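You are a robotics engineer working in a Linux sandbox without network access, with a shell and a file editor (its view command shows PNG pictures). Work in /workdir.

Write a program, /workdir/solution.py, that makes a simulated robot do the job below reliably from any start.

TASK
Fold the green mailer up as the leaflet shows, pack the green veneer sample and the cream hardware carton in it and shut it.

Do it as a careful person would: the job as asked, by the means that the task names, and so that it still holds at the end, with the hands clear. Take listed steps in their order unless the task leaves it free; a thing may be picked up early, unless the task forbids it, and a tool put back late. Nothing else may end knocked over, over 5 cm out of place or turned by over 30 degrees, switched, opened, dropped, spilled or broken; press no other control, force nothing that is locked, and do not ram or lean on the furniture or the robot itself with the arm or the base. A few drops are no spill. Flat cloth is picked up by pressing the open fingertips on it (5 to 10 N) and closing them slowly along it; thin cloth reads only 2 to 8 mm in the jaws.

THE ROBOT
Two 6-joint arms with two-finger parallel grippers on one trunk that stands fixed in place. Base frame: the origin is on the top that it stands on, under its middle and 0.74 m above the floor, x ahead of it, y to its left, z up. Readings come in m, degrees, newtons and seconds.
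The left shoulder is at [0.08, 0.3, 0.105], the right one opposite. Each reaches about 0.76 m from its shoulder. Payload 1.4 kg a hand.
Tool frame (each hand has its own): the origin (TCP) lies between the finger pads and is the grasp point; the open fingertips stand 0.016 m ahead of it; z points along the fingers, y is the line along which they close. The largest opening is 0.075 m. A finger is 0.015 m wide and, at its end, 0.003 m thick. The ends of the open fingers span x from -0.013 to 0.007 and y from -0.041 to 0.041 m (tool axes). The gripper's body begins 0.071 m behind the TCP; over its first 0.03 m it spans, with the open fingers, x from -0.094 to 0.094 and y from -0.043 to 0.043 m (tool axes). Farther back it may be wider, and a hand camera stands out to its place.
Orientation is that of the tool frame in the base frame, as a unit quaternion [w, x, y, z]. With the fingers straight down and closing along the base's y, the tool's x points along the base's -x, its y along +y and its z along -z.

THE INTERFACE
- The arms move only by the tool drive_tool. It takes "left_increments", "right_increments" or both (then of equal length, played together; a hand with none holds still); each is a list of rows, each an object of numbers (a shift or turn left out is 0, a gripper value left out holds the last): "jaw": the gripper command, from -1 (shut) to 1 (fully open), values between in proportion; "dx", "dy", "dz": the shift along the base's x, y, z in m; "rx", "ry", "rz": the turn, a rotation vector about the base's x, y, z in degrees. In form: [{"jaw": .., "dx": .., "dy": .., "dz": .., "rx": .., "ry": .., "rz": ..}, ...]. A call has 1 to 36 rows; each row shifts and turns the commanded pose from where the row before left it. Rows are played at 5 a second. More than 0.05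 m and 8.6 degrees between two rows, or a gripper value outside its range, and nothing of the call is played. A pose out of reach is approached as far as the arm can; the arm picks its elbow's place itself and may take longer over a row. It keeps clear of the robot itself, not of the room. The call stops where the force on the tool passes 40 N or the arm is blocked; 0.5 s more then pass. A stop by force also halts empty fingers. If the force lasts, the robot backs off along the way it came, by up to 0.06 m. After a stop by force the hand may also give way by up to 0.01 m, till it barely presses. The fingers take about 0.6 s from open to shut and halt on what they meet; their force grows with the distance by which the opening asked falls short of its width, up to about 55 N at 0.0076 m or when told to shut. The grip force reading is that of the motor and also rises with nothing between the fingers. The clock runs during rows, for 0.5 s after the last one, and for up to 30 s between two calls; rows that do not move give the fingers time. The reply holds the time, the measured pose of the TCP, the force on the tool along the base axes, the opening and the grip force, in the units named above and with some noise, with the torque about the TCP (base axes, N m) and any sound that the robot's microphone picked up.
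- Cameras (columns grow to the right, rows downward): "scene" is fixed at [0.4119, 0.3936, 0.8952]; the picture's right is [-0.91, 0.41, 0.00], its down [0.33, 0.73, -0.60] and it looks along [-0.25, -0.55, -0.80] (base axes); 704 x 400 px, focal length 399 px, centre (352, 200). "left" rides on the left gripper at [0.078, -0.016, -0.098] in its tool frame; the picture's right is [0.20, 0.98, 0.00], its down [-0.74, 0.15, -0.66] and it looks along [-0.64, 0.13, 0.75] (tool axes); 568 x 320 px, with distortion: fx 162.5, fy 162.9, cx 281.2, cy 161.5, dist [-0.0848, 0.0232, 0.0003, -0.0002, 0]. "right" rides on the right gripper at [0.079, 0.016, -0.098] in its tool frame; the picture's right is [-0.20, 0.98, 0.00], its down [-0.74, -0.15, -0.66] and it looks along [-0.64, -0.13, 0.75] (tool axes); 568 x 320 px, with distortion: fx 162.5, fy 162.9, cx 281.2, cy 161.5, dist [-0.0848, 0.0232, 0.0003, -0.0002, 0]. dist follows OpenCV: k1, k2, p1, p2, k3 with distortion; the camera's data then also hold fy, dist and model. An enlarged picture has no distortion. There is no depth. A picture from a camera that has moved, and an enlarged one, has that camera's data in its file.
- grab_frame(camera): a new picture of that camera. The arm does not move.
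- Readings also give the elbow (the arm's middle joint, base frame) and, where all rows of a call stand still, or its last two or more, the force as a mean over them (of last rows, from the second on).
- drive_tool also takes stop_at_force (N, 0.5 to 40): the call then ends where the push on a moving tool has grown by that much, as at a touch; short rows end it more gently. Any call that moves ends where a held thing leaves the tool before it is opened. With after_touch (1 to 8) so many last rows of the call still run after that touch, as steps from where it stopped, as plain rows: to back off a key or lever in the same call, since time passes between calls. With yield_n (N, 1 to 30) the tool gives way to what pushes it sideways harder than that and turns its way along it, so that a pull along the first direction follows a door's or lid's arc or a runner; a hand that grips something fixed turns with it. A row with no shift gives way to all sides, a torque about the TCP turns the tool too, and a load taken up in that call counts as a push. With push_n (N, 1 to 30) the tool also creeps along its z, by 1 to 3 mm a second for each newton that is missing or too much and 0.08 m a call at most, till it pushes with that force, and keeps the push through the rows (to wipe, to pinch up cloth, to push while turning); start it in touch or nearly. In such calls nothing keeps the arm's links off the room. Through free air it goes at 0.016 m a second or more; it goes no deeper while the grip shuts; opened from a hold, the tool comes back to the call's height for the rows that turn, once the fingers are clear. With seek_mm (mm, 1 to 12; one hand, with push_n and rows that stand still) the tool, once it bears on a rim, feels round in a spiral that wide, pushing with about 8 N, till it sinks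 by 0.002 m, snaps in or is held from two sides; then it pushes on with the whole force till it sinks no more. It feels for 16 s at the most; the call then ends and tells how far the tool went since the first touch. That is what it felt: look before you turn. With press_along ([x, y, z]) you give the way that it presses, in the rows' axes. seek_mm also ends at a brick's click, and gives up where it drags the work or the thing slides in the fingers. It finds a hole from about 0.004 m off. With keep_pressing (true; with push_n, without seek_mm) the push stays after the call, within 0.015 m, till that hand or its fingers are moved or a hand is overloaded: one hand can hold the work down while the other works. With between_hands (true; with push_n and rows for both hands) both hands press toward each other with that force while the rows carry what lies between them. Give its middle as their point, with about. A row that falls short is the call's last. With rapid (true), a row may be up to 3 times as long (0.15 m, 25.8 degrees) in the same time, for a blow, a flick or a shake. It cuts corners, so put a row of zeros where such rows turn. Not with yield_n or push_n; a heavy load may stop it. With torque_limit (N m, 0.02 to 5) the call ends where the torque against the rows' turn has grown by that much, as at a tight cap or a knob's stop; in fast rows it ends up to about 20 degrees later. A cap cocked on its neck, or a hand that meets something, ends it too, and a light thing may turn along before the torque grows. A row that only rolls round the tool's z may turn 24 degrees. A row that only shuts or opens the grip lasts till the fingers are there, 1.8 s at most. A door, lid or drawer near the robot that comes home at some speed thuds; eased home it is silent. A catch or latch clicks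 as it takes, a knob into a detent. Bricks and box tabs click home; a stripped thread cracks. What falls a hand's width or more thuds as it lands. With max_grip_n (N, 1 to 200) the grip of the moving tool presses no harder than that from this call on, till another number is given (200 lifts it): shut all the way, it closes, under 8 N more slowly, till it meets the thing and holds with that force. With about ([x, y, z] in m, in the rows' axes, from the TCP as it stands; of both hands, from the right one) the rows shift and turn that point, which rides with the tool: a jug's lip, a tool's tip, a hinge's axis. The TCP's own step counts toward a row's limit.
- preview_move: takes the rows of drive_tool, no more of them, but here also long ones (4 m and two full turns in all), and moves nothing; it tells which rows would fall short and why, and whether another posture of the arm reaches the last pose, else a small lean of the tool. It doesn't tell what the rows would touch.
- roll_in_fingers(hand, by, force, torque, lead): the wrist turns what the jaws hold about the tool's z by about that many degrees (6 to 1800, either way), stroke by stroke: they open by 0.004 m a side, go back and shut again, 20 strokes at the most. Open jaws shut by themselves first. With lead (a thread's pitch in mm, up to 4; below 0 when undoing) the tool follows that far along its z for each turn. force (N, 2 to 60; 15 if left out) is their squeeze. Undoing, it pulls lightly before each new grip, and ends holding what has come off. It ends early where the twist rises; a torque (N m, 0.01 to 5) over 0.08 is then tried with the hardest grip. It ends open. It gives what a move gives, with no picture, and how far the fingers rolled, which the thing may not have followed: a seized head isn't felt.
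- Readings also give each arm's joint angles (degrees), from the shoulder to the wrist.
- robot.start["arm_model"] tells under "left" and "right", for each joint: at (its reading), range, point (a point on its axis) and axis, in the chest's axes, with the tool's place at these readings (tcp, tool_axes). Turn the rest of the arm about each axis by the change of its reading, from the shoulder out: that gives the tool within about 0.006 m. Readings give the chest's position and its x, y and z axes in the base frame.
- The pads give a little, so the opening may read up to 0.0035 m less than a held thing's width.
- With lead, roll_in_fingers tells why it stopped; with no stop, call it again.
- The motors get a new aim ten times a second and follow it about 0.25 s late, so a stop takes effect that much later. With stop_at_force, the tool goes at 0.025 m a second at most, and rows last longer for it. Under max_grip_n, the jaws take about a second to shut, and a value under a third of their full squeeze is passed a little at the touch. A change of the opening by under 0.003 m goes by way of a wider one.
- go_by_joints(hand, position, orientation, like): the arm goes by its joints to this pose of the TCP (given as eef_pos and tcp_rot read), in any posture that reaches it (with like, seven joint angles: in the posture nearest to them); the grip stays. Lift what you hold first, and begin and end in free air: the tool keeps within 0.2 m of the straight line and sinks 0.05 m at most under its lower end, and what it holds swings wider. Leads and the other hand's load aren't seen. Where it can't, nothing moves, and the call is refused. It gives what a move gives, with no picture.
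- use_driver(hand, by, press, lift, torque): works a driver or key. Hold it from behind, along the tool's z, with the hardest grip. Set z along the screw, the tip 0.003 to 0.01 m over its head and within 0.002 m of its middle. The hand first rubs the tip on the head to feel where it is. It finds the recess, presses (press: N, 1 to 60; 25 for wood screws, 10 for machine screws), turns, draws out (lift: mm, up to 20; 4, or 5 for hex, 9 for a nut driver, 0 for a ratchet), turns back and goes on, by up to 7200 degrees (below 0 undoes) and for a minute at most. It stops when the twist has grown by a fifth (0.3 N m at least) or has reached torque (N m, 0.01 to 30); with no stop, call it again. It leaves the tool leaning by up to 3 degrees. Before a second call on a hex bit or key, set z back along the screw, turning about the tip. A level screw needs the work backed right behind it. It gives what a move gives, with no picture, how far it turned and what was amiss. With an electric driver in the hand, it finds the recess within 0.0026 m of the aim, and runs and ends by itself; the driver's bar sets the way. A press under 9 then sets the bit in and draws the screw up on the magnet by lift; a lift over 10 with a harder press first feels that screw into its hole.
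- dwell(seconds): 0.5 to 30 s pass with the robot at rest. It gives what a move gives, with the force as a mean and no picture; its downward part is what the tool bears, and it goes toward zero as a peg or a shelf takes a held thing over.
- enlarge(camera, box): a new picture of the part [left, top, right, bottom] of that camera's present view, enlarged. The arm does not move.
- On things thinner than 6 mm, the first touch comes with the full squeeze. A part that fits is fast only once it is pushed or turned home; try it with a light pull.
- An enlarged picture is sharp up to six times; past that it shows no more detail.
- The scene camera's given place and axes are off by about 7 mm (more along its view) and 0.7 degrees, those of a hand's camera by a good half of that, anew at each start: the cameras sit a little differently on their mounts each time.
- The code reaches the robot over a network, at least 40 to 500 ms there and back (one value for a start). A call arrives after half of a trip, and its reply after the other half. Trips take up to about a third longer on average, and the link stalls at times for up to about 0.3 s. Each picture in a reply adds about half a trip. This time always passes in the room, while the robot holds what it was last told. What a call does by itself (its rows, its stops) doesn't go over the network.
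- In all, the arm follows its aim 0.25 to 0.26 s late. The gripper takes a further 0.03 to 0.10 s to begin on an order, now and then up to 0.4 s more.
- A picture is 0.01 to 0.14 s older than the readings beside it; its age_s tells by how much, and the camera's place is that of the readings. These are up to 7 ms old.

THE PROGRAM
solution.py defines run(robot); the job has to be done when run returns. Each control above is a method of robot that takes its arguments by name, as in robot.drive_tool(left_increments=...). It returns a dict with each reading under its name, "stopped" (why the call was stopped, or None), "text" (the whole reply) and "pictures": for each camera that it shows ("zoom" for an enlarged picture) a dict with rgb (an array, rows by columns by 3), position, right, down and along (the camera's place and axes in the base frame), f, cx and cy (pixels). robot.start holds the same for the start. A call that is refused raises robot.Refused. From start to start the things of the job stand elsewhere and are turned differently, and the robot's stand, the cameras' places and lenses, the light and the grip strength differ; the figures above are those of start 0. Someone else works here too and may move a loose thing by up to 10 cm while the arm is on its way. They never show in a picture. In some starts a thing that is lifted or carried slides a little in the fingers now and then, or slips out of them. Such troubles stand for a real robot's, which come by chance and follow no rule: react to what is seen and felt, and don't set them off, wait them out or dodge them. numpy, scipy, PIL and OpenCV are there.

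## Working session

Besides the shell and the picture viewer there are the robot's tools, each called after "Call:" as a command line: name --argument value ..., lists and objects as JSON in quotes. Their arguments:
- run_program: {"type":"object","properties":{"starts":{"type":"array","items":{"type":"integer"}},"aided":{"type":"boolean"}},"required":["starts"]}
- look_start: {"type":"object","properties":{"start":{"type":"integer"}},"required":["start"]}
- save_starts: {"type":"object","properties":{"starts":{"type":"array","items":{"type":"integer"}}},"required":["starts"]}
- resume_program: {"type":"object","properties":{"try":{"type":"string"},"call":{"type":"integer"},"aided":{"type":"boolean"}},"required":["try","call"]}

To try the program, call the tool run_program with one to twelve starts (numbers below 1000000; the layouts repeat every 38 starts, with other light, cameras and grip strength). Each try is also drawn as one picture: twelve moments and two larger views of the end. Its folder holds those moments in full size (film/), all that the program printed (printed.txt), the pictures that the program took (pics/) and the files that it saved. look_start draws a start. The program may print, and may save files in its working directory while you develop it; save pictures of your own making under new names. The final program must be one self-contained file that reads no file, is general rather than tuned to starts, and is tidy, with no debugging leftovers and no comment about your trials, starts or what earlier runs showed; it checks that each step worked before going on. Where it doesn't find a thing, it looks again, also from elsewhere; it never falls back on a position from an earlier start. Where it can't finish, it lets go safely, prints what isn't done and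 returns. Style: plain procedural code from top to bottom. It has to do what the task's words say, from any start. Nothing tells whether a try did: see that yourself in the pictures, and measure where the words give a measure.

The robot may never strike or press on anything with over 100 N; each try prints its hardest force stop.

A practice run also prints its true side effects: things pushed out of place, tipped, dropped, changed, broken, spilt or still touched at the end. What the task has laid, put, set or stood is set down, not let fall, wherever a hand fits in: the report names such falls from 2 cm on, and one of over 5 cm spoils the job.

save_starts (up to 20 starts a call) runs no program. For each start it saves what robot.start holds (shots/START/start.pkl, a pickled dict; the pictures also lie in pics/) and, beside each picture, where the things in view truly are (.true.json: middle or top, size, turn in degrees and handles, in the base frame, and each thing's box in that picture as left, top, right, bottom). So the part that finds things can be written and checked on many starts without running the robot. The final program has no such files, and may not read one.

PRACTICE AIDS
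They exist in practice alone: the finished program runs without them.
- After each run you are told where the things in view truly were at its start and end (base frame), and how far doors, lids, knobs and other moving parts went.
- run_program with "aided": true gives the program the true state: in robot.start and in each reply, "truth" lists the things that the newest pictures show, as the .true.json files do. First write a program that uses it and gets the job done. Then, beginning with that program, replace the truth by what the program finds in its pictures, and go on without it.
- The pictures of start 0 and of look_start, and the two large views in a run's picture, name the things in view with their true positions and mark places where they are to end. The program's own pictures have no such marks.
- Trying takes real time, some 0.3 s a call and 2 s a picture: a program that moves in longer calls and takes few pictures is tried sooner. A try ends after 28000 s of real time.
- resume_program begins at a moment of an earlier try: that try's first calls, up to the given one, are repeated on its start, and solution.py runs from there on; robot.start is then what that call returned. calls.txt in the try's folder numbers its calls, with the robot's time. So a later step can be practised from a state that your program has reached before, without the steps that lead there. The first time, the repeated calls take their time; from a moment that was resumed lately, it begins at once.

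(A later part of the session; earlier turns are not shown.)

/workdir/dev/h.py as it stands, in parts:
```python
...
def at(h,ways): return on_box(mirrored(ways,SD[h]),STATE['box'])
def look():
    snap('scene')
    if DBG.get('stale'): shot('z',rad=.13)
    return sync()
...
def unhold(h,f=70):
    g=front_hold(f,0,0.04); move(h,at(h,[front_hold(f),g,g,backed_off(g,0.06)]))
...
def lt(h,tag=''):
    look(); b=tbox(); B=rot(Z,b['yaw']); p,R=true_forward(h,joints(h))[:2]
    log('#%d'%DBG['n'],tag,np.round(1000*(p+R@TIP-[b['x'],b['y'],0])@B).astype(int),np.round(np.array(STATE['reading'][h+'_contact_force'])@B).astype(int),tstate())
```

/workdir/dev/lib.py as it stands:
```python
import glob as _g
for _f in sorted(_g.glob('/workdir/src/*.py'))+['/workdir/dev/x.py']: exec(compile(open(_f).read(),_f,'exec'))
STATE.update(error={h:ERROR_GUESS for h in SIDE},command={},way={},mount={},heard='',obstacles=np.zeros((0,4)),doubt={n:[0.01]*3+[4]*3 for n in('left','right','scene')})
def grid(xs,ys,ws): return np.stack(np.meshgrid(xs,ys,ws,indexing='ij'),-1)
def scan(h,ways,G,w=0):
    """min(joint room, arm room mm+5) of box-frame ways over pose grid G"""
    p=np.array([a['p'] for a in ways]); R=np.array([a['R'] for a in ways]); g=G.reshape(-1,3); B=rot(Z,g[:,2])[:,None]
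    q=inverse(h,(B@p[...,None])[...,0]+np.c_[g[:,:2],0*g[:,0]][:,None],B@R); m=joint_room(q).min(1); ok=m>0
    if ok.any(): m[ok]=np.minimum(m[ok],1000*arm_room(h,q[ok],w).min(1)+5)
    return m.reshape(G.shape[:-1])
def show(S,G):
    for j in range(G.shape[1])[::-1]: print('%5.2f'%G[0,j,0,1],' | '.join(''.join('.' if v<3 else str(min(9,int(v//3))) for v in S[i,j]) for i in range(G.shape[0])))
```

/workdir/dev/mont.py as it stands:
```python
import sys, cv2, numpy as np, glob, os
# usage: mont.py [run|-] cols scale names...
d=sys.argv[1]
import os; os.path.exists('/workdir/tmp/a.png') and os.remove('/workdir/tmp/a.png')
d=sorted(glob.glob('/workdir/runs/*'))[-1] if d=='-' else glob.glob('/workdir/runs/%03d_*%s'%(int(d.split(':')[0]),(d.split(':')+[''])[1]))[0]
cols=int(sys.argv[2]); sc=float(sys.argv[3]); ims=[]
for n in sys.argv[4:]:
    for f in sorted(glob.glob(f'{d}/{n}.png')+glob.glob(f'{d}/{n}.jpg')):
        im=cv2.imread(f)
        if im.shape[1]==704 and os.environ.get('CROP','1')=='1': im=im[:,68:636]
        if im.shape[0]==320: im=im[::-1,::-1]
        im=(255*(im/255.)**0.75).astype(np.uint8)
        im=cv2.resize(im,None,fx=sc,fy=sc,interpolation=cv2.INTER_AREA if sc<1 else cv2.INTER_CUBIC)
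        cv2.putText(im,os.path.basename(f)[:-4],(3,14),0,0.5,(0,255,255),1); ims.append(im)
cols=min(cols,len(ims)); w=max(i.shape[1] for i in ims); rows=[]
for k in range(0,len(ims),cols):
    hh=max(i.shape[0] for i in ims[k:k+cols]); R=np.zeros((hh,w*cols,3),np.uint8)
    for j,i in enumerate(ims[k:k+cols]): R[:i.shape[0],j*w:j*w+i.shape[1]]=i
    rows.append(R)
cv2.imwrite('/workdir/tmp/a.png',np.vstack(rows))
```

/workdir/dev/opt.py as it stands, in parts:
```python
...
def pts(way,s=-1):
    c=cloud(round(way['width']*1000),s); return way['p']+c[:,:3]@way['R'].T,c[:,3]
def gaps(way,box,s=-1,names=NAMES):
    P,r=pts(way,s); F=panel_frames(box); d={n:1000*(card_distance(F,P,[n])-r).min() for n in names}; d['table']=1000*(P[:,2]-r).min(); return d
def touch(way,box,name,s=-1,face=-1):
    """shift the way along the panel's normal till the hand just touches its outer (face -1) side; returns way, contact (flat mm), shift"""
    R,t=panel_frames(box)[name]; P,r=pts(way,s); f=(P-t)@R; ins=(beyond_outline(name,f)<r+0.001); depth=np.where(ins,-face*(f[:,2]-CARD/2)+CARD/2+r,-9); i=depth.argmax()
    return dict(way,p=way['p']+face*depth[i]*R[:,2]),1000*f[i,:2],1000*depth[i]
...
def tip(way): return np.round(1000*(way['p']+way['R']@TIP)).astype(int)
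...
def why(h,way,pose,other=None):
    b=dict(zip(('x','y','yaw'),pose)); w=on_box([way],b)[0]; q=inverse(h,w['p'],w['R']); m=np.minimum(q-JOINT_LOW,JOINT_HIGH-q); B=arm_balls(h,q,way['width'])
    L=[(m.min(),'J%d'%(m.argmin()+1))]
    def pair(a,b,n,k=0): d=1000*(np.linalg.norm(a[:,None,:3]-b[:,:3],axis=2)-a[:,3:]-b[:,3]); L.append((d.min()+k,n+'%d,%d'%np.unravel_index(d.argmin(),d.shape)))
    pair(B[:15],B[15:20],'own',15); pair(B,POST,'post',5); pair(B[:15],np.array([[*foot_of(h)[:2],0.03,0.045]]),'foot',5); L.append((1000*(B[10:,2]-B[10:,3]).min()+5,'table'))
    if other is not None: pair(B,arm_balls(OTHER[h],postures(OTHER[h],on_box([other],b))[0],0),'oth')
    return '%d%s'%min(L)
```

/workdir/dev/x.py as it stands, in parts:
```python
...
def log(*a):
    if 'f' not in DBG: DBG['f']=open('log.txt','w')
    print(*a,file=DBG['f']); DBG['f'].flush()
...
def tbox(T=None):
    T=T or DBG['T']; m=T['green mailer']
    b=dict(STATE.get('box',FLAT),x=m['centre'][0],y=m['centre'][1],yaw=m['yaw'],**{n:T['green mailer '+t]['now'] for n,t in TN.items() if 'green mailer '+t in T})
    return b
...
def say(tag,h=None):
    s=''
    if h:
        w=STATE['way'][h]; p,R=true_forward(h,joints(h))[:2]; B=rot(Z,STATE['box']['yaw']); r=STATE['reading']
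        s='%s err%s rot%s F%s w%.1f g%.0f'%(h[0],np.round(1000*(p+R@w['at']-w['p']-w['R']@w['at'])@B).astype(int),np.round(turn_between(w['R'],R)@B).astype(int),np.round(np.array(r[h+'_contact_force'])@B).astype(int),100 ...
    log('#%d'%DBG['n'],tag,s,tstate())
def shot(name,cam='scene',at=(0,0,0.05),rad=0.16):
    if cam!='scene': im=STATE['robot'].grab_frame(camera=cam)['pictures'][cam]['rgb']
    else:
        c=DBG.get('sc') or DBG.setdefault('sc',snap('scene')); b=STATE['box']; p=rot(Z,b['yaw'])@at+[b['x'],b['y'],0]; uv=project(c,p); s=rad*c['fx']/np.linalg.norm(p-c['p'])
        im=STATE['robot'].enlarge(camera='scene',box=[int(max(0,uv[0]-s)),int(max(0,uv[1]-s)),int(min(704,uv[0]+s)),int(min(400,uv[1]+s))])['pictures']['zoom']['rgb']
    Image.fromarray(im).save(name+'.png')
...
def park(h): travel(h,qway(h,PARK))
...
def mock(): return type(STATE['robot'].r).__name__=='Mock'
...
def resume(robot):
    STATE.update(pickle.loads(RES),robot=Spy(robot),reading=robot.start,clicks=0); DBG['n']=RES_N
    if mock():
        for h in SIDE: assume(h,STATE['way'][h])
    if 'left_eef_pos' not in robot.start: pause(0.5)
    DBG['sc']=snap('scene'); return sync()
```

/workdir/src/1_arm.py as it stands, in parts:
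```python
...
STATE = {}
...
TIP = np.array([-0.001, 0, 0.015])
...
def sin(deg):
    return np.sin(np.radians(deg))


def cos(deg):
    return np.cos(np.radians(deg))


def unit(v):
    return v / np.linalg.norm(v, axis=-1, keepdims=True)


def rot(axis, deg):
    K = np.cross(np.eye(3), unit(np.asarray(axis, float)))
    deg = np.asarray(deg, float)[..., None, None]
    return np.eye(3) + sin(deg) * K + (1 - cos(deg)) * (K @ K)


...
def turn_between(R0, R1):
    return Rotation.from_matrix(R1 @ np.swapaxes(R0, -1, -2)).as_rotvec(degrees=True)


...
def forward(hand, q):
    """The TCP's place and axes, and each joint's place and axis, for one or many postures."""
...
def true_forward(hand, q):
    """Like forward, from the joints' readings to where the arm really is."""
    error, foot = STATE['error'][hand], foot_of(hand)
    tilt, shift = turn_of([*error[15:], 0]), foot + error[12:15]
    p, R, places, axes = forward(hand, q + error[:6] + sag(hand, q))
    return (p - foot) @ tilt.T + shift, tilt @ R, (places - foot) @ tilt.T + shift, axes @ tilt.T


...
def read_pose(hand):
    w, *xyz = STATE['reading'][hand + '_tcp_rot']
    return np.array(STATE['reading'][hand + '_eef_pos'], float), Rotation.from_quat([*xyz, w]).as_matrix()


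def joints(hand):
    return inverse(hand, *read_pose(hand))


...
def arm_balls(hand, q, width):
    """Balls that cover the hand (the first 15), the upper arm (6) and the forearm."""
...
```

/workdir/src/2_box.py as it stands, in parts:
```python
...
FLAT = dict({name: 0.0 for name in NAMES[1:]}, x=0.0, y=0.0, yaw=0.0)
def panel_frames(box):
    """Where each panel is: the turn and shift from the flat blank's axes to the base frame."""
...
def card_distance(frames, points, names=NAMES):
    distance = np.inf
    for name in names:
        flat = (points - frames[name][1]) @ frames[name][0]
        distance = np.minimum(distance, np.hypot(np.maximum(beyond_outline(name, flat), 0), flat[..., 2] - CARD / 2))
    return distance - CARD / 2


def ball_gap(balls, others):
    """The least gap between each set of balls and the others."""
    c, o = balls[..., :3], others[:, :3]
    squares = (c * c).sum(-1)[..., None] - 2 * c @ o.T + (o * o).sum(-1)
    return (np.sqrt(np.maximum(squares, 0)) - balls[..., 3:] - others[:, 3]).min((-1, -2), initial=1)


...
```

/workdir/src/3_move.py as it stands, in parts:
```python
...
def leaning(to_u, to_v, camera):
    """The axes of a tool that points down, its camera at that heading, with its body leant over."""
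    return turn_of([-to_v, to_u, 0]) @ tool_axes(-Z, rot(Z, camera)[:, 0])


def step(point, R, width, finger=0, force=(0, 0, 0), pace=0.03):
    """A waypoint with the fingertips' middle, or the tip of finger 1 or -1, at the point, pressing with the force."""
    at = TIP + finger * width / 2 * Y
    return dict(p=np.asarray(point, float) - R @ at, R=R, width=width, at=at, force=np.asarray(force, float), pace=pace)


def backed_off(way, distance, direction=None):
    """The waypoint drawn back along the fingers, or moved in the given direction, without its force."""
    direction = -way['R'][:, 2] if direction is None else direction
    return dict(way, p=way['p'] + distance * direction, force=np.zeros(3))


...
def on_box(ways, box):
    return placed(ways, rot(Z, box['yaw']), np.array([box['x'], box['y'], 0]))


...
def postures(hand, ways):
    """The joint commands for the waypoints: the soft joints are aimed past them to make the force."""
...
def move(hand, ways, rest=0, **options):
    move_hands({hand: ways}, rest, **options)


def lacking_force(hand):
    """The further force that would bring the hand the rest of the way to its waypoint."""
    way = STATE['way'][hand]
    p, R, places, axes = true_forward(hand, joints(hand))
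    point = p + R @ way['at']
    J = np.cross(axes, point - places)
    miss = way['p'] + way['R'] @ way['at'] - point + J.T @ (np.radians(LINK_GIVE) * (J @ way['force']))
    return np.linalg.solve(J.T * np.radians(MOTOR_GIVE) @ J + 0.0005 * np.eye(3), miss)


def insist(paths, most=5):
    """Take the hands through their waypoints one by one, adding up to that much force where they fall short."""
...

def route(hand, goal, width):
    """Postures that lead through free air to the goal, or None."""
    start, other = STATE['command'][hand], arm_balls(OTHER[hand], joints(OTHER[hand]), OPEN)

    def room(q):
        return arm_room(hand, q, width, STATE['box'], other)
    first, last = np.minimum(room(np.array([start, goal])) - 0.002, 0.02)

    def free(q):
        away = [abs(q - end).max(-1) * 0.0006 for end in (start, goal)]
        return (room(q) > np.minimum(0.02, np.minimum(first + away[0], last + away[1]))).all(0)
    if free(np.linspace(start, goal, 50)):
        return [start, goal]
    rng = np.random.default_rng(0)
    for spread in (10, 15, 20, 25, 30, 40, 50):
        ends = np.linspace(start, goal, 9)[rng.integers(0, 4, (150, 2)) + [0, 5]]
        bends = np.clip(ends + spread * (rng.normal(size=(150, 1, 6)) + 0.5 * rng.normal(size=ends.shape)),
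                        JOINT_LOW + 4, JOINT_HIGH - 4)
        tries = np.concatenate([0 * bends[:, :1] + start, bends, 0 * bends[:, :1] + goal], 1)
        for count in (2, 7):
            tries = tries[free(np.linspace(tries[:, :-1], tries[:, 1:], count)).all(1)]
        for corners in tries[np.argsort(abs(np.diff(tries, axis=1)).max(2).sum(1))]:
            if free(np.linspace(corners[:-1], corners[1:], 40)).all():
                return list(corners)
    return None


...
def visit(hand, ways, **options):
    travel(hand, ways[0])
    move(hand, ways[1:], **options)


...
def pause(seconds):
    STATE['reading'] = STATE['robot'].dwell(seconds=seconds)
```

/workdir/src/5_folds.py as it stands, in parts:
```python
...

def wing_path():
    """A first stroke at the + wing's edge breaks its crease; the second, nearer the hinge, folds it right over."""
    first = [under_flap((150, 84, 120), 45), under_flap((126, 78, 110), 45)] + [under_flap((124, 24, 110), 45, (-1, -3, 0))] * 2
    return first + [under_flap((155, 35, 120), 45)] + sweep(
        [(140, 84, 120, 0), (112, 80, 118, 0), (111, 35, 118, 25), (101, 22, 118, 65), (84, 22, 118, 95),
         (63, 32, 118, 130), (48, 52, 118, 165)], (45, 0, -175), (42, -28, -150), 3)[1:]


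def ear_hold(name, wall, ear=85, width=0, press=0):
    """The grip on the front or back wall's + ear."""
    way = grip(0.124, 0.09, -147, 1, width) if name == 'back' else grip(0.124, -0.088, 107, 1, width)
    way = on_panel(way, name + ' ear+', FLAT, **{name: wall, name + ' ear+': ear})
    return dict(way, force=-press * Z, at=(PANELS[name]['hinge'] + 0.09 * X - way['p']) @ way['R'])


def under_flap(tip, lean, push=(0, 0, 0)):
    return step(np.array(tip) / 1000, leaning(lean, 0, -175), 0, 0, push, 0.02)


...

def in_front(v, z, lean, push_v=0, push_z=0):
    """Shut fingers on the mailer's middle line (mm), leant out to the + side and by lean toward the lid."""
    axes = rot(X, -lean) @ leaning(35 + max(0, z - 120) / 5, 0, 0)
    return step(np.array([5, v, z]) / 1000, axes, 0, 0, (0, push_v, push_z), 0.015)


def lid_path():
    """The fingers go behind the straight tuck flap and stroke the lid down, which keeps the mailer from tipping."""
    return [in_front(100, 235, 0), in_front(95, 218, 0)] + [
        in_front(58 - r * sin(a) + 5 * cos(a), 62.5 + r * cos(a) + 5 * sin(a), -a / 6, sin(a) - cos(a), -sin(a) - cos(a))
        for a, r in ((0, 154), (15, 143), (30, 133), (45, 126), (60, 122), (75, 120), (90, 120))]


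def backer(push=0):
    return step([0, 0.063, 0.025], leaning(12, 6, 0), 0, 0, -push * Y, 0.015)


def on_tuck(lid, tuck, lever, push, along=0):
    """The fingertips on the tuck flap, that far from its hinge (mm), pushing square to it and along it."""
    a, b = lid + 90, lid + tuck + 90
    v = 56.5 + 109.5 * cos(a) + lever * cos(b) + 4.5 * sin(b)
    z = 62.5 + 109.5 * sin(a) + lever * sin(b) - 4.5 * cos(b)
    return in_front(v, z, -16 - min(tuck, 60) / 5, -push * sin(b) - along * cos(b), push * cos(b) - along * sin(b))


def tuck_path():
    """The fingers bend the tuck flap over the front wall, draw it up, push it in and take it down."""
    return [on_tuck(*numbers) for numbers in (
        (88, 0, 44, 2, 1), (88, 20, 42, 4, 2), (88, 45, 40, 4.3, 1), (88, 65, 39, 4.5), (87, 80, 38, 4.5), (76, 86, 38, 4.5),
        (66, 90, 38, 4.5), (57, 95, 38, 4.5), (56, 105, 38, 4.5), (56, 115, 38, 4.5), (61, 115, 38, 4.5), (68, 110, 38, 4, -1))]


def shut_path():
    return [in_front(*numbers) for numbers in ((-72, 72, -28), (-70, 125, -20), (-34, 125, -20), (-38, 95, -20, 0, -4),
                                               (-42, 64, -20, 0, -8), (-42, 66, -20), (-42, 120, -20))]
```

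Call:
resume_program --try "050_start26" --call 285 --aided true

```text
start 26: the program ran to its end; ended at 682 s after 51 calls; force stops 0; side effects: none; picture: runs/052_start26/film.png
truly, at the start (base frame, m): green mailer middle [0.246, -0.018, 0.002], turned 49.0 degrees; green veneer sample middle [0.312, -0.277, 0.008], turned -155.0 degrees; green mailer inside top [0.243, -0.016, 0.003], turned 49.0 degrees; cream hardware carton middle [0.254, 0.339, 0.009], turned 5.0 degrees; green mailer right inner wall middle [0.373, 0.131, 0.002], turned to 0.0 degrees (shut 90.0, open 0.0); green mailer right wall top middle [0.352, 0.105, 0.002], turned to 0.0 degrees (shut 90.0, open 0.0); green mailer left front ear middle [0.233, -0.165, 0.002], turned to -0.0 degrees (shut 90.0, open 0.0); green mailer right back ear middle [0.259, 0.128, 0.002], turned to 0.0 degrees (shut 90.0, open 0.0); green mailer right outer wall middle [0.33, 0.08, 0.002], turned to -0.0 degrees (shut 90.0, open 0.0); green mailer front wall middle [0.312, -0.075, 0.002], turned to 0.0 degrees (shut 90.0, open 0.0); green mailer right lid wing middle [0.186, 0.177, 0.002], turned to 0.0 degrees (shut 90.0, open 0.0); green mailer right front ear middle [0.389, 0.017, 0.002], turned to -0.0 degrees (shut 90.0, open 0.0); green mailer left outer wall middle [0.162, -0.116, 0.002], turned to -0.0 degrees (shut 90.0, open 0.0); green mailer left wall top middle [0.14, -0.142, 0.002], turned to 0.0 degrees (shut 90.0, open 0.0); green mailer left inner wall middle [0.118, -0.167, 0.002], turned to 0.0 degrees (shut 90.0, open 0.0); green mailer back wall middle [0.18, 0.038, 0.002], turned to -0.0 degrees (shut 90.0, open 0.0)
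truly, at the end (base frame, m): green mailer left wall top middle [0.206, 0.097, 0.062], turned to 93.5 degrees (shut 90.0, open 0.0); green mailer right wall top middle [0.233, -0.092, 0.062], turned to 93.8 degrees (shut 90.0, open 0.0); green mailer left lid wing middle [0.203, 0.089, 0.072], turned to 88.2 degrees (shut 90.0, open 0.0); green mailer right lid wing middle [0.228, -0.085, 0.072], turned to 88.2 degrees (shut 90.0, open 0.0); green mailer left outer wall middle [0.206, 0.1, 0.032], turned to 89.6 degrees (shut 90.0, open 0.0); green mailer right outer wall middle [0.233, -0.095, 0.032], turned to 89.6 degrees (shut 90.0, open 0.0); green mailer left inner wall middle [0.207, 0.093, 0.032], turned to 85.8 degrees (shut 90.0, open 0.0); green mailer right inner wall middle [0.232, -0.088, 0.032], turned to 85.5 degrees (shut 90.0, open 0.0); green mailer lid middle [0.228, 0.004, 0.091], turned to 58.0 degrees (shut 90.0, open 0.0); green mailer back wall middle [0.275, 0.01, 0.032], turned to 91.2 degrees (shut 90.0, open 0.0); green mailer tuck flap middle [0.155, -0.007, 0.122], turned to 23.8 degrees (shut 90.0, open 0.0); green mailer front wall middle [0.164, -0.005, 0.032], turned to 91.2 degrees (shut 90.0, open 0.0)
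truly, parts that move: green mailer right inner wall turns from 90 (shut) to 0 (open) degrees: 0 at the start, 0 to 85.5 on the way, 85.5 at the end; green mailer right wall top turns from 90 (shut) to 0 (open) degrees: 0 at the start, 0 to 94.9 on the way, 93.8 at the end; green mailer left front ear turns from 90 (shut) to 0 (open) degrees: -0 at the start, -0 to 89.5 on the way, 89.5 at the end; green mailer right back ear turns from 90 (shut) to 0 (open) degrees: 0 at the start, 0 to 0 on the way, 0 at the end; green mailer right outer wall turns from 90 (shut) to 0 (open) degrees: -0 at the start, -0 to 89.6 on the way, 89.6 at the end; green mailer front wall turns from 90 (shut) to 0 (open) degrees: 0 at the start, 0 to 91.3 on the way, 91.2 at the end; green mailer right lid wing turns from 90 (shut) to 0 (open) degrees: 0 at the start, 0 to 88.9 on the way, 88.2 at the end; green mailer right front ear turns from 90 (shut) to 0 (open) degrees: -0 at the start, -0 to -0 on the way, -0 at the end
```

```bash
cd /workdir && ./lg; python3 dev/mont.py - 3 0.6 a b
```

```text
== 052_start26
#289 30 [7 1 183] [-1 2 2] M248,3,-86 F=88 B=91 L=24 T=4 o+=90 t+=92 i+=86 fe+=90 be+=90 w+=84 o-=90 t-=94 i-=86 fe-=90 be-=90 w-=87
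#291 [4 -13 167] [0 2 4] M247,3,-86 tilt4 L=30 T=2
#293 [4 -4 161] [1 2 9] M229,12,-89 T=8 t+=95
#295 [5 -45 108] [-2 0 3] M237,8,-87 L=68 T=1 w+=88 w-=88
#297 [4 -54 74] [-1 0 2] M242,6,-85 L=86
#300 backer [5 -53 74] [-1 0 2] M242,6,-85 
#303 [6 -88 73] [-1 0 1] M237,4,-86 
 ff [-0. 0.9 -2.] [0. -0.9 0.]
#305 [8 -86 63] [4 -3 9] M237,4,-86 T=16
 ff [-0.4 2.5 -3.5] [0.1 -2.5 0.1]
#307 [8 -76 48] [6 -5 12] M237,4,-86 F=91 T=55
 ff [-2.5 3.7 -5.9] [0.2 -2.5 0.]
#309 [-5 -82 40] [0 -4 5] M243,7,-88 
 ff [-4.8 4.6 -7.] [0.4 -2.2 -0.]
#311 [-4 -80 41] [0 -7 5] M250,4,-90 tilt1 T=57
 ff [-2.4 6. -5.5] [1. -3. -0.]
#313 [12 -73 50] [-1 -6 4] M250,4,-90 tilt1 
 ff [-1.3 8. -6.4] [0.8 -4.2 -0.4]
#315 [13 -69 56] [0 -6 -1] M246,1,-81 T=55
 ff [0.2 8.1 -6.1] [-0.2 -5.4 -0.7]
#317 [11 -54 81] [1 -5 2] M242,1,-81 L=82 T=31
 ff [0.1 6.9 -2.3] [0.2 -5.8 -0.9]
#319 [-5 0 111] [-1 1 1] M217,-2,-82 L=54
 ff [-1.4 6.3 -0.2] [0.7 -6.2 -1.2]
#321 [-9 -11 100] [-1 0 2] M217,-2,-82 L=64
 ff [-0.9 1.3 -0.4] [0.2 -2. -1.4]
#323 [-5 -17 85] [0 0 2] M217,-2,-82 L=76
 ff [-0.6 0.3 -1.5] [-0. 0.3 -0.1]
#325 [-3 -25 71] [2 -1 8] M217,-2,-82 L=87 T=28
 ff [-0.7 -0.5 -3.3] [0.1 0.9 0.8]
#328 off [1 -61 77] [-1 1 1] M209,-3,-82 L=84
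#330 shut [16 -52 68] [5 -3 17] M219,0,-81 L=88 T=22
#336 end M220,2,-82 L=58 T=24
```

```bash
cd /workdir && python3 - <<'E'
s=open('src/5_folds.py').read()
a=s.index('def wing_path'); b=s.index('def ear_hold')
s=s[:a]+'''def wing_path():
    """A stroke at the + wing's edge breaks its crease; a second one brings it round, and the jaws nip it flat on the lid."""
    def astride(u, width, push=0):
        return step([u, 0.0595 + width / 10, 0.122], leaning(45, 0, 180), width, -1, -push * X, 0.02)
    first = [under_flap((150, 84, 120), 45), under_flap((126, 78, 110), 45)] + [under_flap((124, 24, 110), 45, (-1, -3, 0))] * 2
    second = [under_flap((155, 35, 120), 45), under_flap((140, 84, 120), 45), under_flap((112, 80, 118), 45),
              under_flap((111, 35, 118), 45, (-1.3, -2.7, 0)), under_flap((101, 22, 120), 45, (-2.7, -1.3, 0))]
    return first + second + [astride(0.1, 0.04, 3), astride(0.062, 0.036, 2)] + [astride(0.062, 0)] * 3 + [
        astride(0.062, 0.03), astride(0.13, 0.03)]


'''+s[b:]
a=s.index('def in_front'); b=s.index('def lid_path')
s=s[:a]+'''def in_front(v, z, lean, push_v=0, push_z=0, out=35):
    """Shut fingers on the mailer's middle line (mm), leant out to the + side and by lean toward the lid."""
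    axes = rot(X, -lean) @ leaning(out + max(0, z - 120) / 5, 0, 0)
    return step(np.array([5, v, z]) / 1000, axes, 0, 0, (0, push_v, push_z), 0.015)


'''+s[b:]
a=s.index('def backer')
s=s[:a]+'''def backer(push=0):
    return step([0, 0.063, 0.03], leaning(28, 6, 0), 0, 0, -push * Y, 0.015)


def on_tuck(lid, tuck, lever, push, along=0):
    """The fingertips on the tuck flap, that far from its hinge (mm), pushing square to it and along it."""
    a, b = lid + 90, lid + tuck + 90
    v = 56.5 + 109.5 * cos(a) + lever * cos(b) + 4.5 * sin(b)
    z = 62.5 + 109.5 * sin(a) + lever * sin(b) - 4.5 * cos(b)
    return in_front(v, z, -10 - tuck / 7, -push * sin(b) - along * cos(b), push * cos(b) - along * sin(b), 18)


def crease_path():
    """The fingers bend the tuck flap over the front wall, slip round its edge and push that up and in."""
    return [on_tuck(88, 0, 44, 2, 1), on_tuck(88, 20, 44, 4, 1.5), on_tuck(88, 45, 45, 4)] + [
        in_front(v, z, -6, push, 0, 18) for v, z, push in (
            (-92, 14, 3.5), (-84, 16, 4.5), (-74, 36, 4), (-68, 62, 3.5), (-60, 76, 3.5), (-48, 78, 3.5), (-40, 78, 3.5))]


def tuck_path(lid, tuck):
    """The fingers push the creased tuck flap in over the front wall and take it down."""
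    return [on_tuck(*numbers) for numbers in (
        (lid, tuck, 38, 0), (lid + 4, 80, 38, 1.5), (56, 95, 38, 2.5), (55, 106, 38, 3.3), (56, 114, 38, 4), (61, 114, 38, 4), (68, 110, 38, 3.5, -1))]


def shut_path():
    return [in_front(*numbers, out=18) for numbers in ((-72, 72, -25), (-70, 125, -20), (-34, 125, -15), (-38, 95, -15, 0, -4),
                                                       (-42, 64, -15, 0, -8), (-42, 66, -15), (-42, 120, -15))]


'''
open('src/5_folds.py','w').write(s)
E
cat > dev/x4.py <<'E'
_mh=move_hands
def main(robot):
    global move_hands
    resume(robot); h,o='right','left'
    W=at(h,wing_path()); visit(h,[backed_off(W[9],.03)]+W[9:11]); lt(h,'in'); move(h,W[11:14],max_grip_n=200); look(); say('nip',h); move(h,W[14:]); lt(h,'out'); unhold(o,88); park(o); look()
    P=at(h,lid_path()); visit(h,P[:5]); lt(h,'30')
    for w in P[5:]: move(h,[w]); lt(h)
    out=backed_off(backer(),.06,unit(Y+3*Z)); visit(o,at(o,[out,backer()])); lt(h,'backer'); T=crease_path()
    move(h,[backed_off(STATE['way'][h],.01,Z)]+at(h,[backed_off(T[0],.015,Z)]))
    def mh(p): _mh(p); lt(h); B=rot(Z,STATE['box']['yaw']); log('   ff',*[np.round(w[-1]['force']@B,1) for w in p.values()])
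    move_hands=mh; insist({h:at(h,T),o:at(o,[backer(w['force'][1]) for w in T])},3); move_hands=_mh; shot('a',rad=.13)
    move_hands({h:at(h,[in_front(-75,78,-6,out=18),in_front(-105,85,-12,out=18)]),o:at(o,[backer()]*2)}); lt(h,'creased'); b=STATE['box']
    assert mock() or b['tuck']>40
    T=tuck_path(*((b['lid'],b['tuck']) if not mock() else (52,64))); move(h,at(h,[backed_off(T[0],.025,unit(Z-Y))]))
    move_hands=mh; insist({h:at(h,T),o:at(o,[backer(w['force'][1]) for w in T])},3); move_hands=_mh
    S=at(h,shut_path()); move_hands({h:S[:1],o:at(o,[backer()])}); lt(h,'off'); move(h,S[1:-2]); lt(h,'shut'); move(h,S[-2:])
    move(o,at(o,[out])); park(o); park(h); pause(20); shot('b',rad=.13); say('end')
E
./rs 50 281; ./mo 26 dev/res.py dev/h.py dev/x4.py; python3 -c "
exec(open('/workdir/dev/opt.py').read())
w=wing_path()[9]; print(tip(w),w['R'][:,1])"
```

```text
mock: sim 100 s, 43 calls, cpu 0.9 s
[100  84 122] [ 0.  1. -0.]
```

```bash
cd /workdir && sed -i 's/leaning(45, 0, 180), width, -1, -push/leaning(45, 0, 180), width, 1, -push/' src/5_folds.py && ./mo 26 dev/res.py dev/h.py dev/x4.py
```

```text
mock: sim 100 s, 43 calls, cpu 0.9 s
```

Call:
resume_program --try "050_start26" --call 281 --aided true

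```text
start 26: the program ran to its end; ended at 649 s after 43 calls; force stops 0; side effects: sample box back is still touched; sample box flap is still touched; picture: runs/053_start26/film.png
truly, at the start (base frame, m): green mailer middle [0.246, -0.018, 0.002], turned 49.0 degrees; green veneer sample middle [0.312, -0.277, 0.008], turned -155.0 degrees; green mailer inside top [0.243, -0.016, 0.003], turned 49.0 degrees; cream hardware carton middle [0.254, 0.339, 0.009], turned 5.0 degrees; green mailer right inner wall middle [0.373, 0.131, 0.002], turned to 0.0 degrees (shut 90.0, open 0.0); green mailer right wall top middle [0.352, 0.105, 0.002], turned to 0.0 degrees (shut 90.0, open 0.0); green mailer left front ear middle [0.233, -0.165, 0.002], turned to -0.0 degrees (shut 90.0, open 0.0); green mailer right back ear middle [0.259, 0.128, 0.002], turned to 0.0 degrees (shut 90.0, open 0.0); green mailer right outer wall middle [0.33, 0.08, 0.002], turned to -0.0 degrees (shut 90.0, open 0.0); green mailer front wall middle [0.312, -0.075, 0.002], turned to 0.0 degrees (shut 90.0, open 0.0); green mailer right lid wing middle [0.186, 0.177, 0.002], turned to 0.0 degrees (shut 90.0, open 0.0); green mailer right front ear middle [0.389, 0.017, 0.002], turned to -0.0 degrees (shut 90.0, open 0.0); green mailer left outer wall middle [0.162, -0.116, 0.002], turned to -0.0 degrees (shut 90.0, open 0.0); green mailer left wall top middle [0.14, -0.142, 0.002], turned to 0.0 degrees (shut 90.0, open 0.0); green mailer left inner wall middle [0.118, -0.167, 0.002], turned to 0.0 degrees (shut 90.0, open 0.0); green mailer back wall middle [0.18, 0.038, 0.002], turned to -0.0 degrees (shut 90.0, open 0.0)
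truly, at the end (base frame, m): green mailer middle [0.26, 0.01, 0.002], turned -73.0 degrees; green veneer sample middle [0.259, 0.009, 0.011], turned -73.0 degrees; green mailer back wall middle [0.313, 0.026, 0.032], turned to 91.2 degrees (shut 90.0, open 0.0); green mailer tuck flap middle [0.209, -0.006, 0.104], turned to 83.8 degrees (shut 90.0, open 0.0); green mailer front wall middle [0.207, -0.007, 0.032], turned to 91.2 degrees (shut 90.0, open 0.0); green mailer lid middle [0.269, 0.013, 0.094], turned to 54.4 degrees (shut 90.0, open 0.0); green mailer left lid wing middle [0.231, 0.093, 0.075], turned to 88.1 degrees (shut 90.0, open 0.0); green mailer left wall top middle [0.232, 0.101, 0.062], turned to 93.5 degrees (shut 90.0, open 0.0); green mailer left outer wall middle [0.231, 0.104, 0.032], turned to 89.6 degrees (shut 90.0, open 0.0); green mailer right lid wing middle [0.283, -0.075, 0.075], turned to 88.1 degrees (shut 90.0, open 0.0); green mailer right inner wall middle [0.287, -0.077, 0.032], turned to 85.5 degrees (shut 90.0, open 0.0); green mailer right wall top middle [0.288, -0.081, 0.062], turned to 93.8 degrees (shut 90.0, open 0.0); green mailer right outer wall middle [0.289, -0.084, 0.032], turned to 89.6 degrees (shut 90.0, open 0.0); leaflet middle [-0.161, -0.073, 0.133], turned 91.0 degrees
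truly, parts that move: green mailer right inner wall turns from 90 (shut) to 0 (open) degrees: 0 at the start, 0 to 86.9 on the way, 85.5 at the end; green mailer right wall top turns from 90 (shut) to 0 (open) degrees: 0 at the start, 0 to 94.9 on the way, 93.8 at the end; green mailer left front ear turns from 90 (shut) to 0 (open) degrees: -0 at the start, -0 to -0 on the way, -0 at the end; green mailer right back ear turns from 90 (shut) to 0 (open) degrees: 0 at the start, 0 to 0 on the way, 0 at the end; green mailer right outer wall turns from 90 (shut) to 0 (open) degrees: -0 at the start, -0 to 89.6 on the way, 89.6 at the end; green mailer front wall turns from 90 (shut) to 0 (open) degrees: 0 at the start, 0 to 91.3 on the way, 91.2 at the end; green mailer right lid wing turns from 90 (shut) to 0 (open) degrees: 0 at the start, 0 to 117.8 on the way, 88.1 at the end; green mailer right front ear turns from 90 (shut) to 0 (open) degrees: -0 at the start, -0 to -0 on the way, -0 at the end
```

```bash
cd /workdir && ./lg; python3 dev/mont.py - 3 0.6 a b
```

```text
== 053_start26
#285 in [88 45 128] [8 0 4] M255,13,-80 F=88 B=85 o+=90 t+=93 i+=87 fe+=90 be+=90 w+=105 o-=90 t-=94 i-=86 fe-=90 be-=90 w-=87
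#287 nip r err[5 0 -4] rot[-1 -1 -1] F[1 0 0] w0.0 g46 M255,13,-80 w+=118
#289 out [144 24 121] [-1 -2 0] M255,13,-80 w+=84
#295 30 [5 1 182] [0 2 3] M254,11,-81 B=91 L=24 T=4
#297 [4 -14 167] [0 2 4] M253,12,-81 tilt4 L=30 T=2
#299 [3 -5 161] [3 2 10] M236,17,-84 T=8 t+=95
#301 [4 -45 108] [-2 -1 3] M244,16,-82 L=69 T=1 w+=88 w-=88
#303 [5 -53 74] [-2 -1 2] M246,15,-82 L=86
#306 backer [5 -53 74] [-1 0 2] M246,15,-82 
#309 [5 -90 74] [-1 0 1] M244,14,-82 
 ff [-0. 0.9 -2.] [0. -0.9 0.]
#311 [5 -89 61] [1 -2 7] M243,14,-82 tilt1 T=15
 ff [-0.2 1.9 -3.6] [-0.1 -2.3 -0.2]
#313 [5 -83 47] [1 -1 9] M243,14,-82 tilt1 F=91 T=46
 ff [-0.8 1.8 -5.1] [-0.1 -1.8 -1.]
#315 [-8 -89 20] [0 -3 5] M244,15,-81 T=55
 ff [-1.8 3.1 -3.] [-0.1 -2.1 -1.8]
#317 [-8 -84 18] [0 -7 3] M246,14,-80 T=61
 ff [-0.7 4.7 -3.] [-0.1 -2.8 -2.3]
#319 [-6 -84 27] [0 -5 -1] M256,10,-73 L=81 T=66
 ff [1.2 4.7 -2.7] [-0.2 -2.2 -2.7]
#321 [-8 -74 60] [2 -4 -1] M256,9,-73 L=63 T=84
 ff [0.9 4. 0.6] [0.1 -2.6 -3.]
#323 [-7 -63 78] [2 -4 0] M255,10,-73 L=52 T=94
 ff [0.1 3.8 1.3] [0.4 -3.5 -3.]
 ! 324 stopped in row 2 (left hand): the arm was blocked (hand on something outside); the commanded pose is now the measured one
_mh(p); lt(h); B=rot(Z,STATE['box']['yaw']); log(' ff',*[np.round(w[-1]['force']@B,1) for w in p.values()])
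 File "solution.py", line 375, in move_hands
 play({hand: (postures(hand, ways), [way['width'] for way in ways]) for hand, ways in fine.items()}, **options)
 File "solution.py", line 986, in play
 _play(tracks,**o)
 File "solution.py", line 355, in play
 raise Trouble('a move was cut short (%s)' % (reply['stopped'] or 'out of reach'))
<run_path>.Trouble: a move was cut short (stopped in row 2 (left hand): the arm was blocked (hand on something outside); the commanded pose 
Traceback (most recent call last):
  File "/workdir/dev/mont.py", line 15, in <module>
    cols=min(cols,len(ims)); w=max(i.shape[1] for i in ims); rows=[]
                               ~~~^^^^^^^^^^^^^^^^^^^^^^^^^
ValueError: max() iterable argument is empty
```

```bash
cd /workdir && grep -h -o "stopped in row.*" runs/*/log.txt runs/*/printed.txt | sed 's/[0-9.]\+/N/g' | cut -c1-130 | sort | uniq -c; tail -4 runs/053_start26/calls.txt | cut -c1-400; python3 - <<'E'
exec(open('/workdir/dev/opt.py').read())
S=pickle.load(open('/workdir/runs/053_start26/states.pkl','rb')); P=pickle.load(open('/workdir/runs/053_start26/pics.pkl','rb'))
for n,c,p,r,T in P[-9:]:
    STATE.update(pickle.loads(S[n]),reading=r); b=tbox(T); B=rot(Z,b['yaw']); h='left'
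    p,R=true_forward(h,joints(h))[:2]; w=dict(p=p,R=R,width=0); pc,Rc=forward(h,STATE['command'][h])[:2]; pr,Rr=read_pose(h)
    print(n,np.round(1000*(p+R@TIP-[b['x'],b['y'],0])@B),np.round(1000*(pc-pr)),np.round(turn_between(Rr,Rc)),{k:round(v) for k,v in gaps(w,b,1).items() if v<8},round(1000*ball_gap(arm_balls(h,joints(h),0),arm_balls('right',joints('right'),0))))
E
```

```text
      1 stopped in row N (left hand): the arm was blocked (hand on something outside); the commanded pose 
      1 stopped in row N (left hand): the arm was blocked (hand on something outside); the commanded pose is now the measured one
      2 stopped in row N (left hand): the held thing left the tool; the commanded pose is now the measured one
      2 stopped in row N (right hand): the force on the tool passed its limit at N N 
      2 stopped in row N (right hand): the force on the tool passed its limit at N N (the readings are fr
      5 stopped in row N (right hand): the force on the tool passed its limit at N N (the readings are from after the stop); the commanded
      2 stopped in row N (right hand): the held thing left the tool; the commanded pose is now the measure
      4 stopped in row N (right hand): the held thing left the tool; the commanded pose is now the measured one
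321 646.2 s grab_frame
322 647.3 s drive_tool
323 647.5 s grab_frame
324 648.6 s drive_tool
306 [ 1. 64. 31.] [-1.  1. -1.] [ 0.  0. -0.] {'back': -1, 'lid': -1} 62
309 [-0. 63. 31.] [-4.  1. -2.] [ 0.  1. -0.] {'back': -1, 'lid': -1} 65
311 [ 0. 61. 32.] [-13.   4.  -6.] [ 1.  3. -1.] {'back': -1, 'lid': 0} 75
313 [ 0. 62. 32.] [-11.   5.  -7.] [ 1.  3. -0.] {'back': -1, 'lid': 0} 88
315 [ 1. 62. 31.] [-14.   6.  -9.] [ 2.  4. -1.] {'back': -1, 'lid': -1} 67
317 [ 1. 61. 30.] [-21.   7. -10.] [ 2.  5. -1.] {'back': -1, 'lid': -1} 62
319 [ 1. 58. 30.] [-23.   5. -11.] [ 2.  5. -1.] {'back': -1, 'lid': -1} 51
321 [ 0. 58. 30.] [-24.   4. -10.] [ 1.  6. -1.] {'back': -1, 'lid': -1} 31
323 [ 2. 58. 30.] [-29.   3. -10.] [ 1.  7. -2.] {'back': -1, 'lid': -1} 19
```

```bash
cd /workdir && cat > tmp/t.py <<'E'
exec(open('/workdir/dev/opt.py').read())
B=dict(FLAT,front=88,back=91,**{n+s:a for s in '+-' for n,a in (('outer',90),('top',93),('inner',86),('front ear',90),('back ear',90),('wing',88))})
def give(h,w,pose):
    b=dict(zip(('x','y','yaw'),pose)); a,c=on_box([w,dict(w,force=Y)],b); q=postures(h,[a,c]); p=forward(h,q)[0]; return 1000*np.linalg.norm(p[1]-p[0])
for out,back,cam in ((50,25,0),(45,25,20),(40,22,0),(30,20,0),(45,25,200),(40,20,-160),(20,15,-90),(30,10,-90)):
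    w=step([0,0.061,0.042],leaning(out,back,cam),0)
    g=gaps(w,dict(B,lid=40,tuck=100)); P,r=pts(w); body=(P-w['p'])@w['R'][:,2]<-0.056; gb=1000*(card_distance(panel_frames(dict(B,lid=40,tuck=100)),P[body])-r[body]).min()
    print(out,back,cam,round(g['back']),round(g['lid']),round(gb),round(g['table']),np.round(touch(w,dict(B,lid=90),'back')[1]),'give%.1f'%give('right',w,(.25,0,-90)),[why('right',w,p) for p in ((.25,0,-90),(.29,0,-90),(.25,-.08,-70),(.25,.08,-110),(.25,0,-120),(.25,0,-60))])
E
python3 tmp/t.py
```

```text
50 25 0 -1 6 11 34 [ 6. 91.] give6.3 ['32J5', '30J4', '0J4', '35table', '35table', '-10J4']
45 25 20 0 3 10 34 [-1. 99.] give6.7 ['35J4', '27J4', '1J4', '36table', '37table', '-7J4']
40 22 0 -1 6 16 35 [ 7. 92.] give6.8 ['34J4', '26J4', '6J4', '45table', '45table', '-3J4']
30 20 0 0 6 21 36 [ 8. 93.] give7.1 ['26J4', '19J4', '8J4', '45table', '45table', '-2J4']
45 25 200 -1 2 0 9 [ 91. 118.] give4.3 ['26J6', '29J6', '5J4', '-19J6', '-17J6', '-4J4']
40 20 -160 -1 1 0 24 [ -6. 103.] give5.0 ['21J6', '25J6', '12J4', '-18J6', '-17J6', '4J4']
20 15 -90 -1 0 26 39 [ 3. 97.] give6.3 ['23J4', '16J4', '11J4', '37J4', '43J4', '-1J4']
30 10 -90 -1 0 9 39 [ 3. 96.] give6.5 ['39J4', '33J4', '21J4', '45table', '45table', '12J4']
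```

```bash
cd /workdir && python3 - <<'E'
s=open('src/3_move.py').read()
open('dev/insist.py','w').write(s[s.index('def lacking_force'):s.index('def route(')])
s=s[:s.index('def lacking_force')]+s[s.index('def route('):]
open('src/3_move.py','w').write(s)
s=open('src/5_folds.py').read()
s=s.replace('''    def astride(u, width, push=0):
        return step([u, 0.0595 + width / 10, 0.122], leaning(45, 0, 180), width, 1, -push * X, 0.02)''','''    def astride(u, v, width, push=0):
        return step([u / 1000, v / 1000, 0.122], leaning(45, 0, 180), width / 1000, -1, -push * X, 0.02)''')
s=s.replace('''[astride(0.1, 0.04, 3), astride(0.062, 0.036, 2)] + [astride(0.062, 0)] * 3 + [
        astride(0.062, 0.03), astride(0.13, 0.03)]''','''[astride(102, 24, 54, 2), astride(80, 26, 52, 3), astride(60, 33, 42, 2)] + [
        astride(62, 56, 0)] * 3 + [astride(62, 40, 34), astride(130, 40, 34)]''')
s=s.replace("step([0, 0.063, 0.03], leaning(28, 6, 0)","step([0, 0.062, 0.042], leaning(35, 20, 0)")
s=s.replace("(-92, 14, 3.5), (-84, 16, 4.5), (-74, 36, 4), (-68, 62, 3.5), (-60, 76, 3.5), (-48, 78, 3.5), (-40, 78, 3.5))","(-92, 10, 3.3), (-84, 12, 4.7), (-74, 32, 4.7), (-68, 62, 4.2), (-60, 76, 4), (-48, 78, 4), (-40, 78, 4))")
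s=s.replace("on_tuck(88, 20, 44, 4, 1.5), on_tuck(88, 45, 45, 4)","on_tuck(88, 20, 44, 4.5, 1.5), on_tuck(88, 45, 45, 4.7)")
open('src/5_folds.py','w').write(s)
E
cat > dev/x4.py <<'E'
def main(robot):
    resume(robot); h,o='right','left'
    def two(T):
        A,K=at(h,T),at(o,[backer(w['force'][1]) for w in T])
        for a,k in zip(A,K): move_hands({h:[a],o:[k]}); lt(h)
    W=at(h,wing_path()); visit(h,[backed_off(W[9],.03)]+W[9:12]); lt(h,'in'); move(h,W[12:15],max_grip_n=200); look(); say('nip',h); move(h,W[15:]); lt(h,'out'); unhold(o,88); park(o); look()
    P=at(h,lid_path()); visit(h,P[:5]); lt(h,'30')
    for w in P[5:]: move(h,[w]); lt(h)
    out=backed_off(backer(),.06,unit(Y+3*Z)); visit(o,at(o,[out,backer()])); lt(h,'backer'); T=crease_path()
    move(h,[backed_off(STATE['way'][h],.01,Z)]+at(h,[backed_off(T[0],.015,Z)])); two(T); shot('a',rad=.13)
    move_hands({h:at(h,[in_front(-75,78,-6,out=18),in_front(-105,85,-12,out=18)]),o:at(o,[backer()]*2)}); lt(h,'creased'); b=STATE['box']
    assert mock() or b['tuck']>40
    T=tuck_path(*((b['lid'],b['tuck']) if not mock() else (52,64))); move(h,at(h,[backed_off(T[0],.025,unit(Z-Y))])); two(T)
    S=at(h,shut_path()); move_hands({h:S[:1],o:at(o,[backer()])}); lt(h,'off'); move(h,S[1:-2]); lt(h,'shut'); move(h,S[-2:])
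    move(o,at(o,[out])); park(o); park(h); pause(20); shot('b',rad=.13); say('end')
E
./mo 26 dev/res.py dev/h.py dev/x4.py
```

```text
mock: sim 103 s, 43 calls, cpu 1.5 s
```

Call:
resume_program --try "050_start26" --call 281 --aided true

```text
start 26: the program ran to its end; ended at 699 s after 74 calls; force stops 0; side effects: none; picture: runs/054_start26/film.png
truly, at the start (base frame, m): green mailer middle [0.246, -0.018, 0.002], turned 49.0 degrees; green veneer sample middle [0.312, -0.277, 0.008], turned -155.0 degrees; green mailer inside top [0.243, -0.016, 0.003], turned 49.0 degrees; cream hardware carton middle [0.254, 0.339, 0.009], turned 5.0 degrees; green mailer right inner wall middle [0.373, 0.131, 0.002], turned to 0.0 degrees (shut 90.0, open 0.0); green mailer right wall top middle [0.352, 0.105, 0.002], turned to 0.0 degrees (shut 90.0, open 0.0); green mailer left front ear middle [0.233, -0.165, 0.002], turned to -0.0 degrees (shut 90.0, open 0.0); green mailer right back ear middle [0.259, 0.128, 0.002], turned to 0.0 degrees (shut 90.0, open 0.0); green mailer right outer wall middle [0.33, 0.08, 0.002], turned to -0.0 degrees (shut 90.0, open 0.0); green mailer front wall middle [0.312, -0.075, 0.002], turned to 0.0 degrees (shut 90.0, open 0.0); green mailer right lid wing middle [0.186, 0.177, 0.002], turned to 0.0 degrees (shut 90.0, open 0.0); green mailer right front ear middle [0.389, 0.017, 0.002], turned to -0.0 degrees (shut 90.0, open 0.0); green mailer left outer wall middle [0.162, -0.116, 0.002], turned to -0.0 degrees (shut 90.0, open 0.0); green mailer left wall top middle [0.14, -0.142, 0.002], turned to 0.0 degrees (shut 90.0, open 0.0); green mailer left inner wall middle [0.118, -0.167, 0.002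], turned to 0.0 degrees (shut 90.0, open 0.0); green mailer back wall middle [0.18, 0.038, 0.002], turned to -0.0 degrees (shut 90.0, open 0.0)
truly, at the end (base frame, m): green mailer middle [0.249, -0.004, 0.002], turned -82.0 degrees; green mailer right wall top middle [0.262, -0.099, 0.062], turned to 92.4 degrees (shut 90.0, open 0.0); green mailer left wall top middle [0.235, 0.09, 0.062], turned to 93.5 degrees (shut 90.0, open 0.0); green mailer right outer wall middle [0.263, -0.102, 0.032], turned to 89.6 degrees (shut 90.0, open 0.0); green mailer right inner wall middle [0.262, -0.095, 0.032], turned to 87.0 degrees (shut 90.0, open 0.0); green mailer right lid wing middle [0.262, -0.089, 0.038], turned to 92.5 degrees (shut 90.0, open 0.0); green mailer left outer wall middle [0.235, 0.093, 0.032], turned to 89.6 degrees (shut 90.0, open 0.0); green mailer left lid wing middle [0.237, 0.082, 0.038], turned to 89.0 degrees (shut 90.0, open 0.0); green mailer left inner wall middle [0.236, 0.086, 0.032], turned to 85.9 degrees (shut 90.0, open 0.0); green mailer lid middle [0.249, -0.004, 0.06], turned to 91.3 degrees (shut 90.0, open 0.0); green mailer back wall middle [0.304, 0.004, 0.032], turned to 91.1 degrees (shut 90.0, open 0.0); green mailer front wall middle [0.193, -0.013, 0.032], turned to 89.3 degrees (shut 90.0, open 0.0); green mailer tuck flap middle [0.196, -0.012, 0.031], turned to 88.2 degrees (shut 90.0, open 0.0)
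truly, parts that move: green mailer right inner wall turns from 90 (shut) to 0 (open) degrees: 0 at the start, 0 to 87 on the way, 87 at the end; green mailer right wall top turns from 90 (shut) to 0 (open) degrees: 0 at the start, 0 to 93.1 on the way, 92.4 at the end; green mailer left front ear turns from 90 (shut) to 0 (open) degrees: -0 at the start, -0 to -0 on the way, -0 at the end; green mailer right back ear turns from 90 (shut) to 0 (open) degrees: 0 at the start, 0 to 0 on the way, 0 at the end; green mailer right outer wall turns from 90 (shut) to 0 (open) degrees: -0 at the start, -0 to 89.6 on the way, 89.6 at the end; green mailer front wall turns from 90 (shut) to 0 (open) degrees: 0 at the start, 0 to 91.3 on the way, 89.3 at the end; green mailer right lid wing turns from 90 (shut) to 0 (open) degrees: 0 at the start, 0 to 172 on the way, 92.5 at the end; green mailer right front ear turns from 90 (shut) to 0 (open) degrees: -0 at the start, -0 to -0 on the way, -0 at the end
```

```bash
cd /workdir && ./lg; python3 dev/mont.py - 3 0.6 a b 2>/dev/null
```

```text
== 054_start26
#285 in [58 51 127] [0 0 0] M248,2,-86 F=88 B=85 o+=90 t+=93 i+=87 fe+=90 be+=90 w+=133 o-=90 t-=94 i-=86 fe-=90 be-=90 w-=87
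#287 nip r err[-3 0 5] rot[2 1 1] F[0 1 0] w6.1 g60 M248,2,-86 L=6 w+=172
#289 out [131 56 121] [0 -1 0] M248,2,-86 L=-0 w+=93
#295 30 [6 1 182] [-1 3 2] M248,3,-86 B=91 L=24 T=4
#297 [5 -21 159] [0 2 2] M248,3,-86 L=39
#299 [5 -38 133] [-1 2 2] M248,3,-86 L=54 T=2
#301 [5 -49 103] [0 1 2] M248,3,-86 L=71 w-=88
#303 [5 -55 74] [0 0 2] M248,3,-86 L=87
#306 backer [5 -55 73] [0 0 1] M248,3,-86 
#309 [6 -90 74] [0 1 0] M246,2,-87 
#311 [7 -89 62] [-1 -3 6] M246,2,-87 T=14
#313 [7 -82 49] [2 -2 7] M246,2,-87 F=90 T=44
#315 [-3 -88 20] [-1 -3 5] M247,2,-87 T=57
#317 [-3 -81 18] [1 -6 3] M248,0,-86 L=85 T=66
#319 [-3 -69 31] [0 -3 -1] M249,-3,-83 L=76 T=86
#321 [-3 -60 62] [-1 -3 -1] M248,-3,-83 L=59 T=100
#323 [-3 -52 76] [1 -3 -1] M248,-3,-83 L=50 T=107
#325 [-3 -39 81] [0 -2 0] M248,-3,-83 L=44 T=119
#327 [-3 -32 82] [1 -4 2] M248,-3,-83 T=126
#330 creased [1 -105 86] [-1 0 0] M249,-4,-82 L=52 T=67
#333 [6 -65 119] [0 1 1] M249,-4,-82 
#335 [6 -64 100] [-1 -2 1] M249,-4,-82 L=57 T=79
#337 [6 -56 94] [-1 -1 1] M249,-4,-82 T=94
#339 [6 -48 92] [0 -2 2] M249,-4,-82 T=107
#341 [6 -42 92] [-1 -2 1] M249,-4,-82 T=117
#343 [6 -42 84] [0 -4 2] M249,-4,-82 L=60 T=121
#345 [6 -46 69] [-1 -3 2] M249,-4,-82 L=67 T=117
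#347 off [6 -71 71] [-1 1 0] M249,-4,-82 T=105
#349 shut [11 -48 63] [1 0 10] M249,-4,-82 L=91 T=88
#355 end M249,-4,-82 
```

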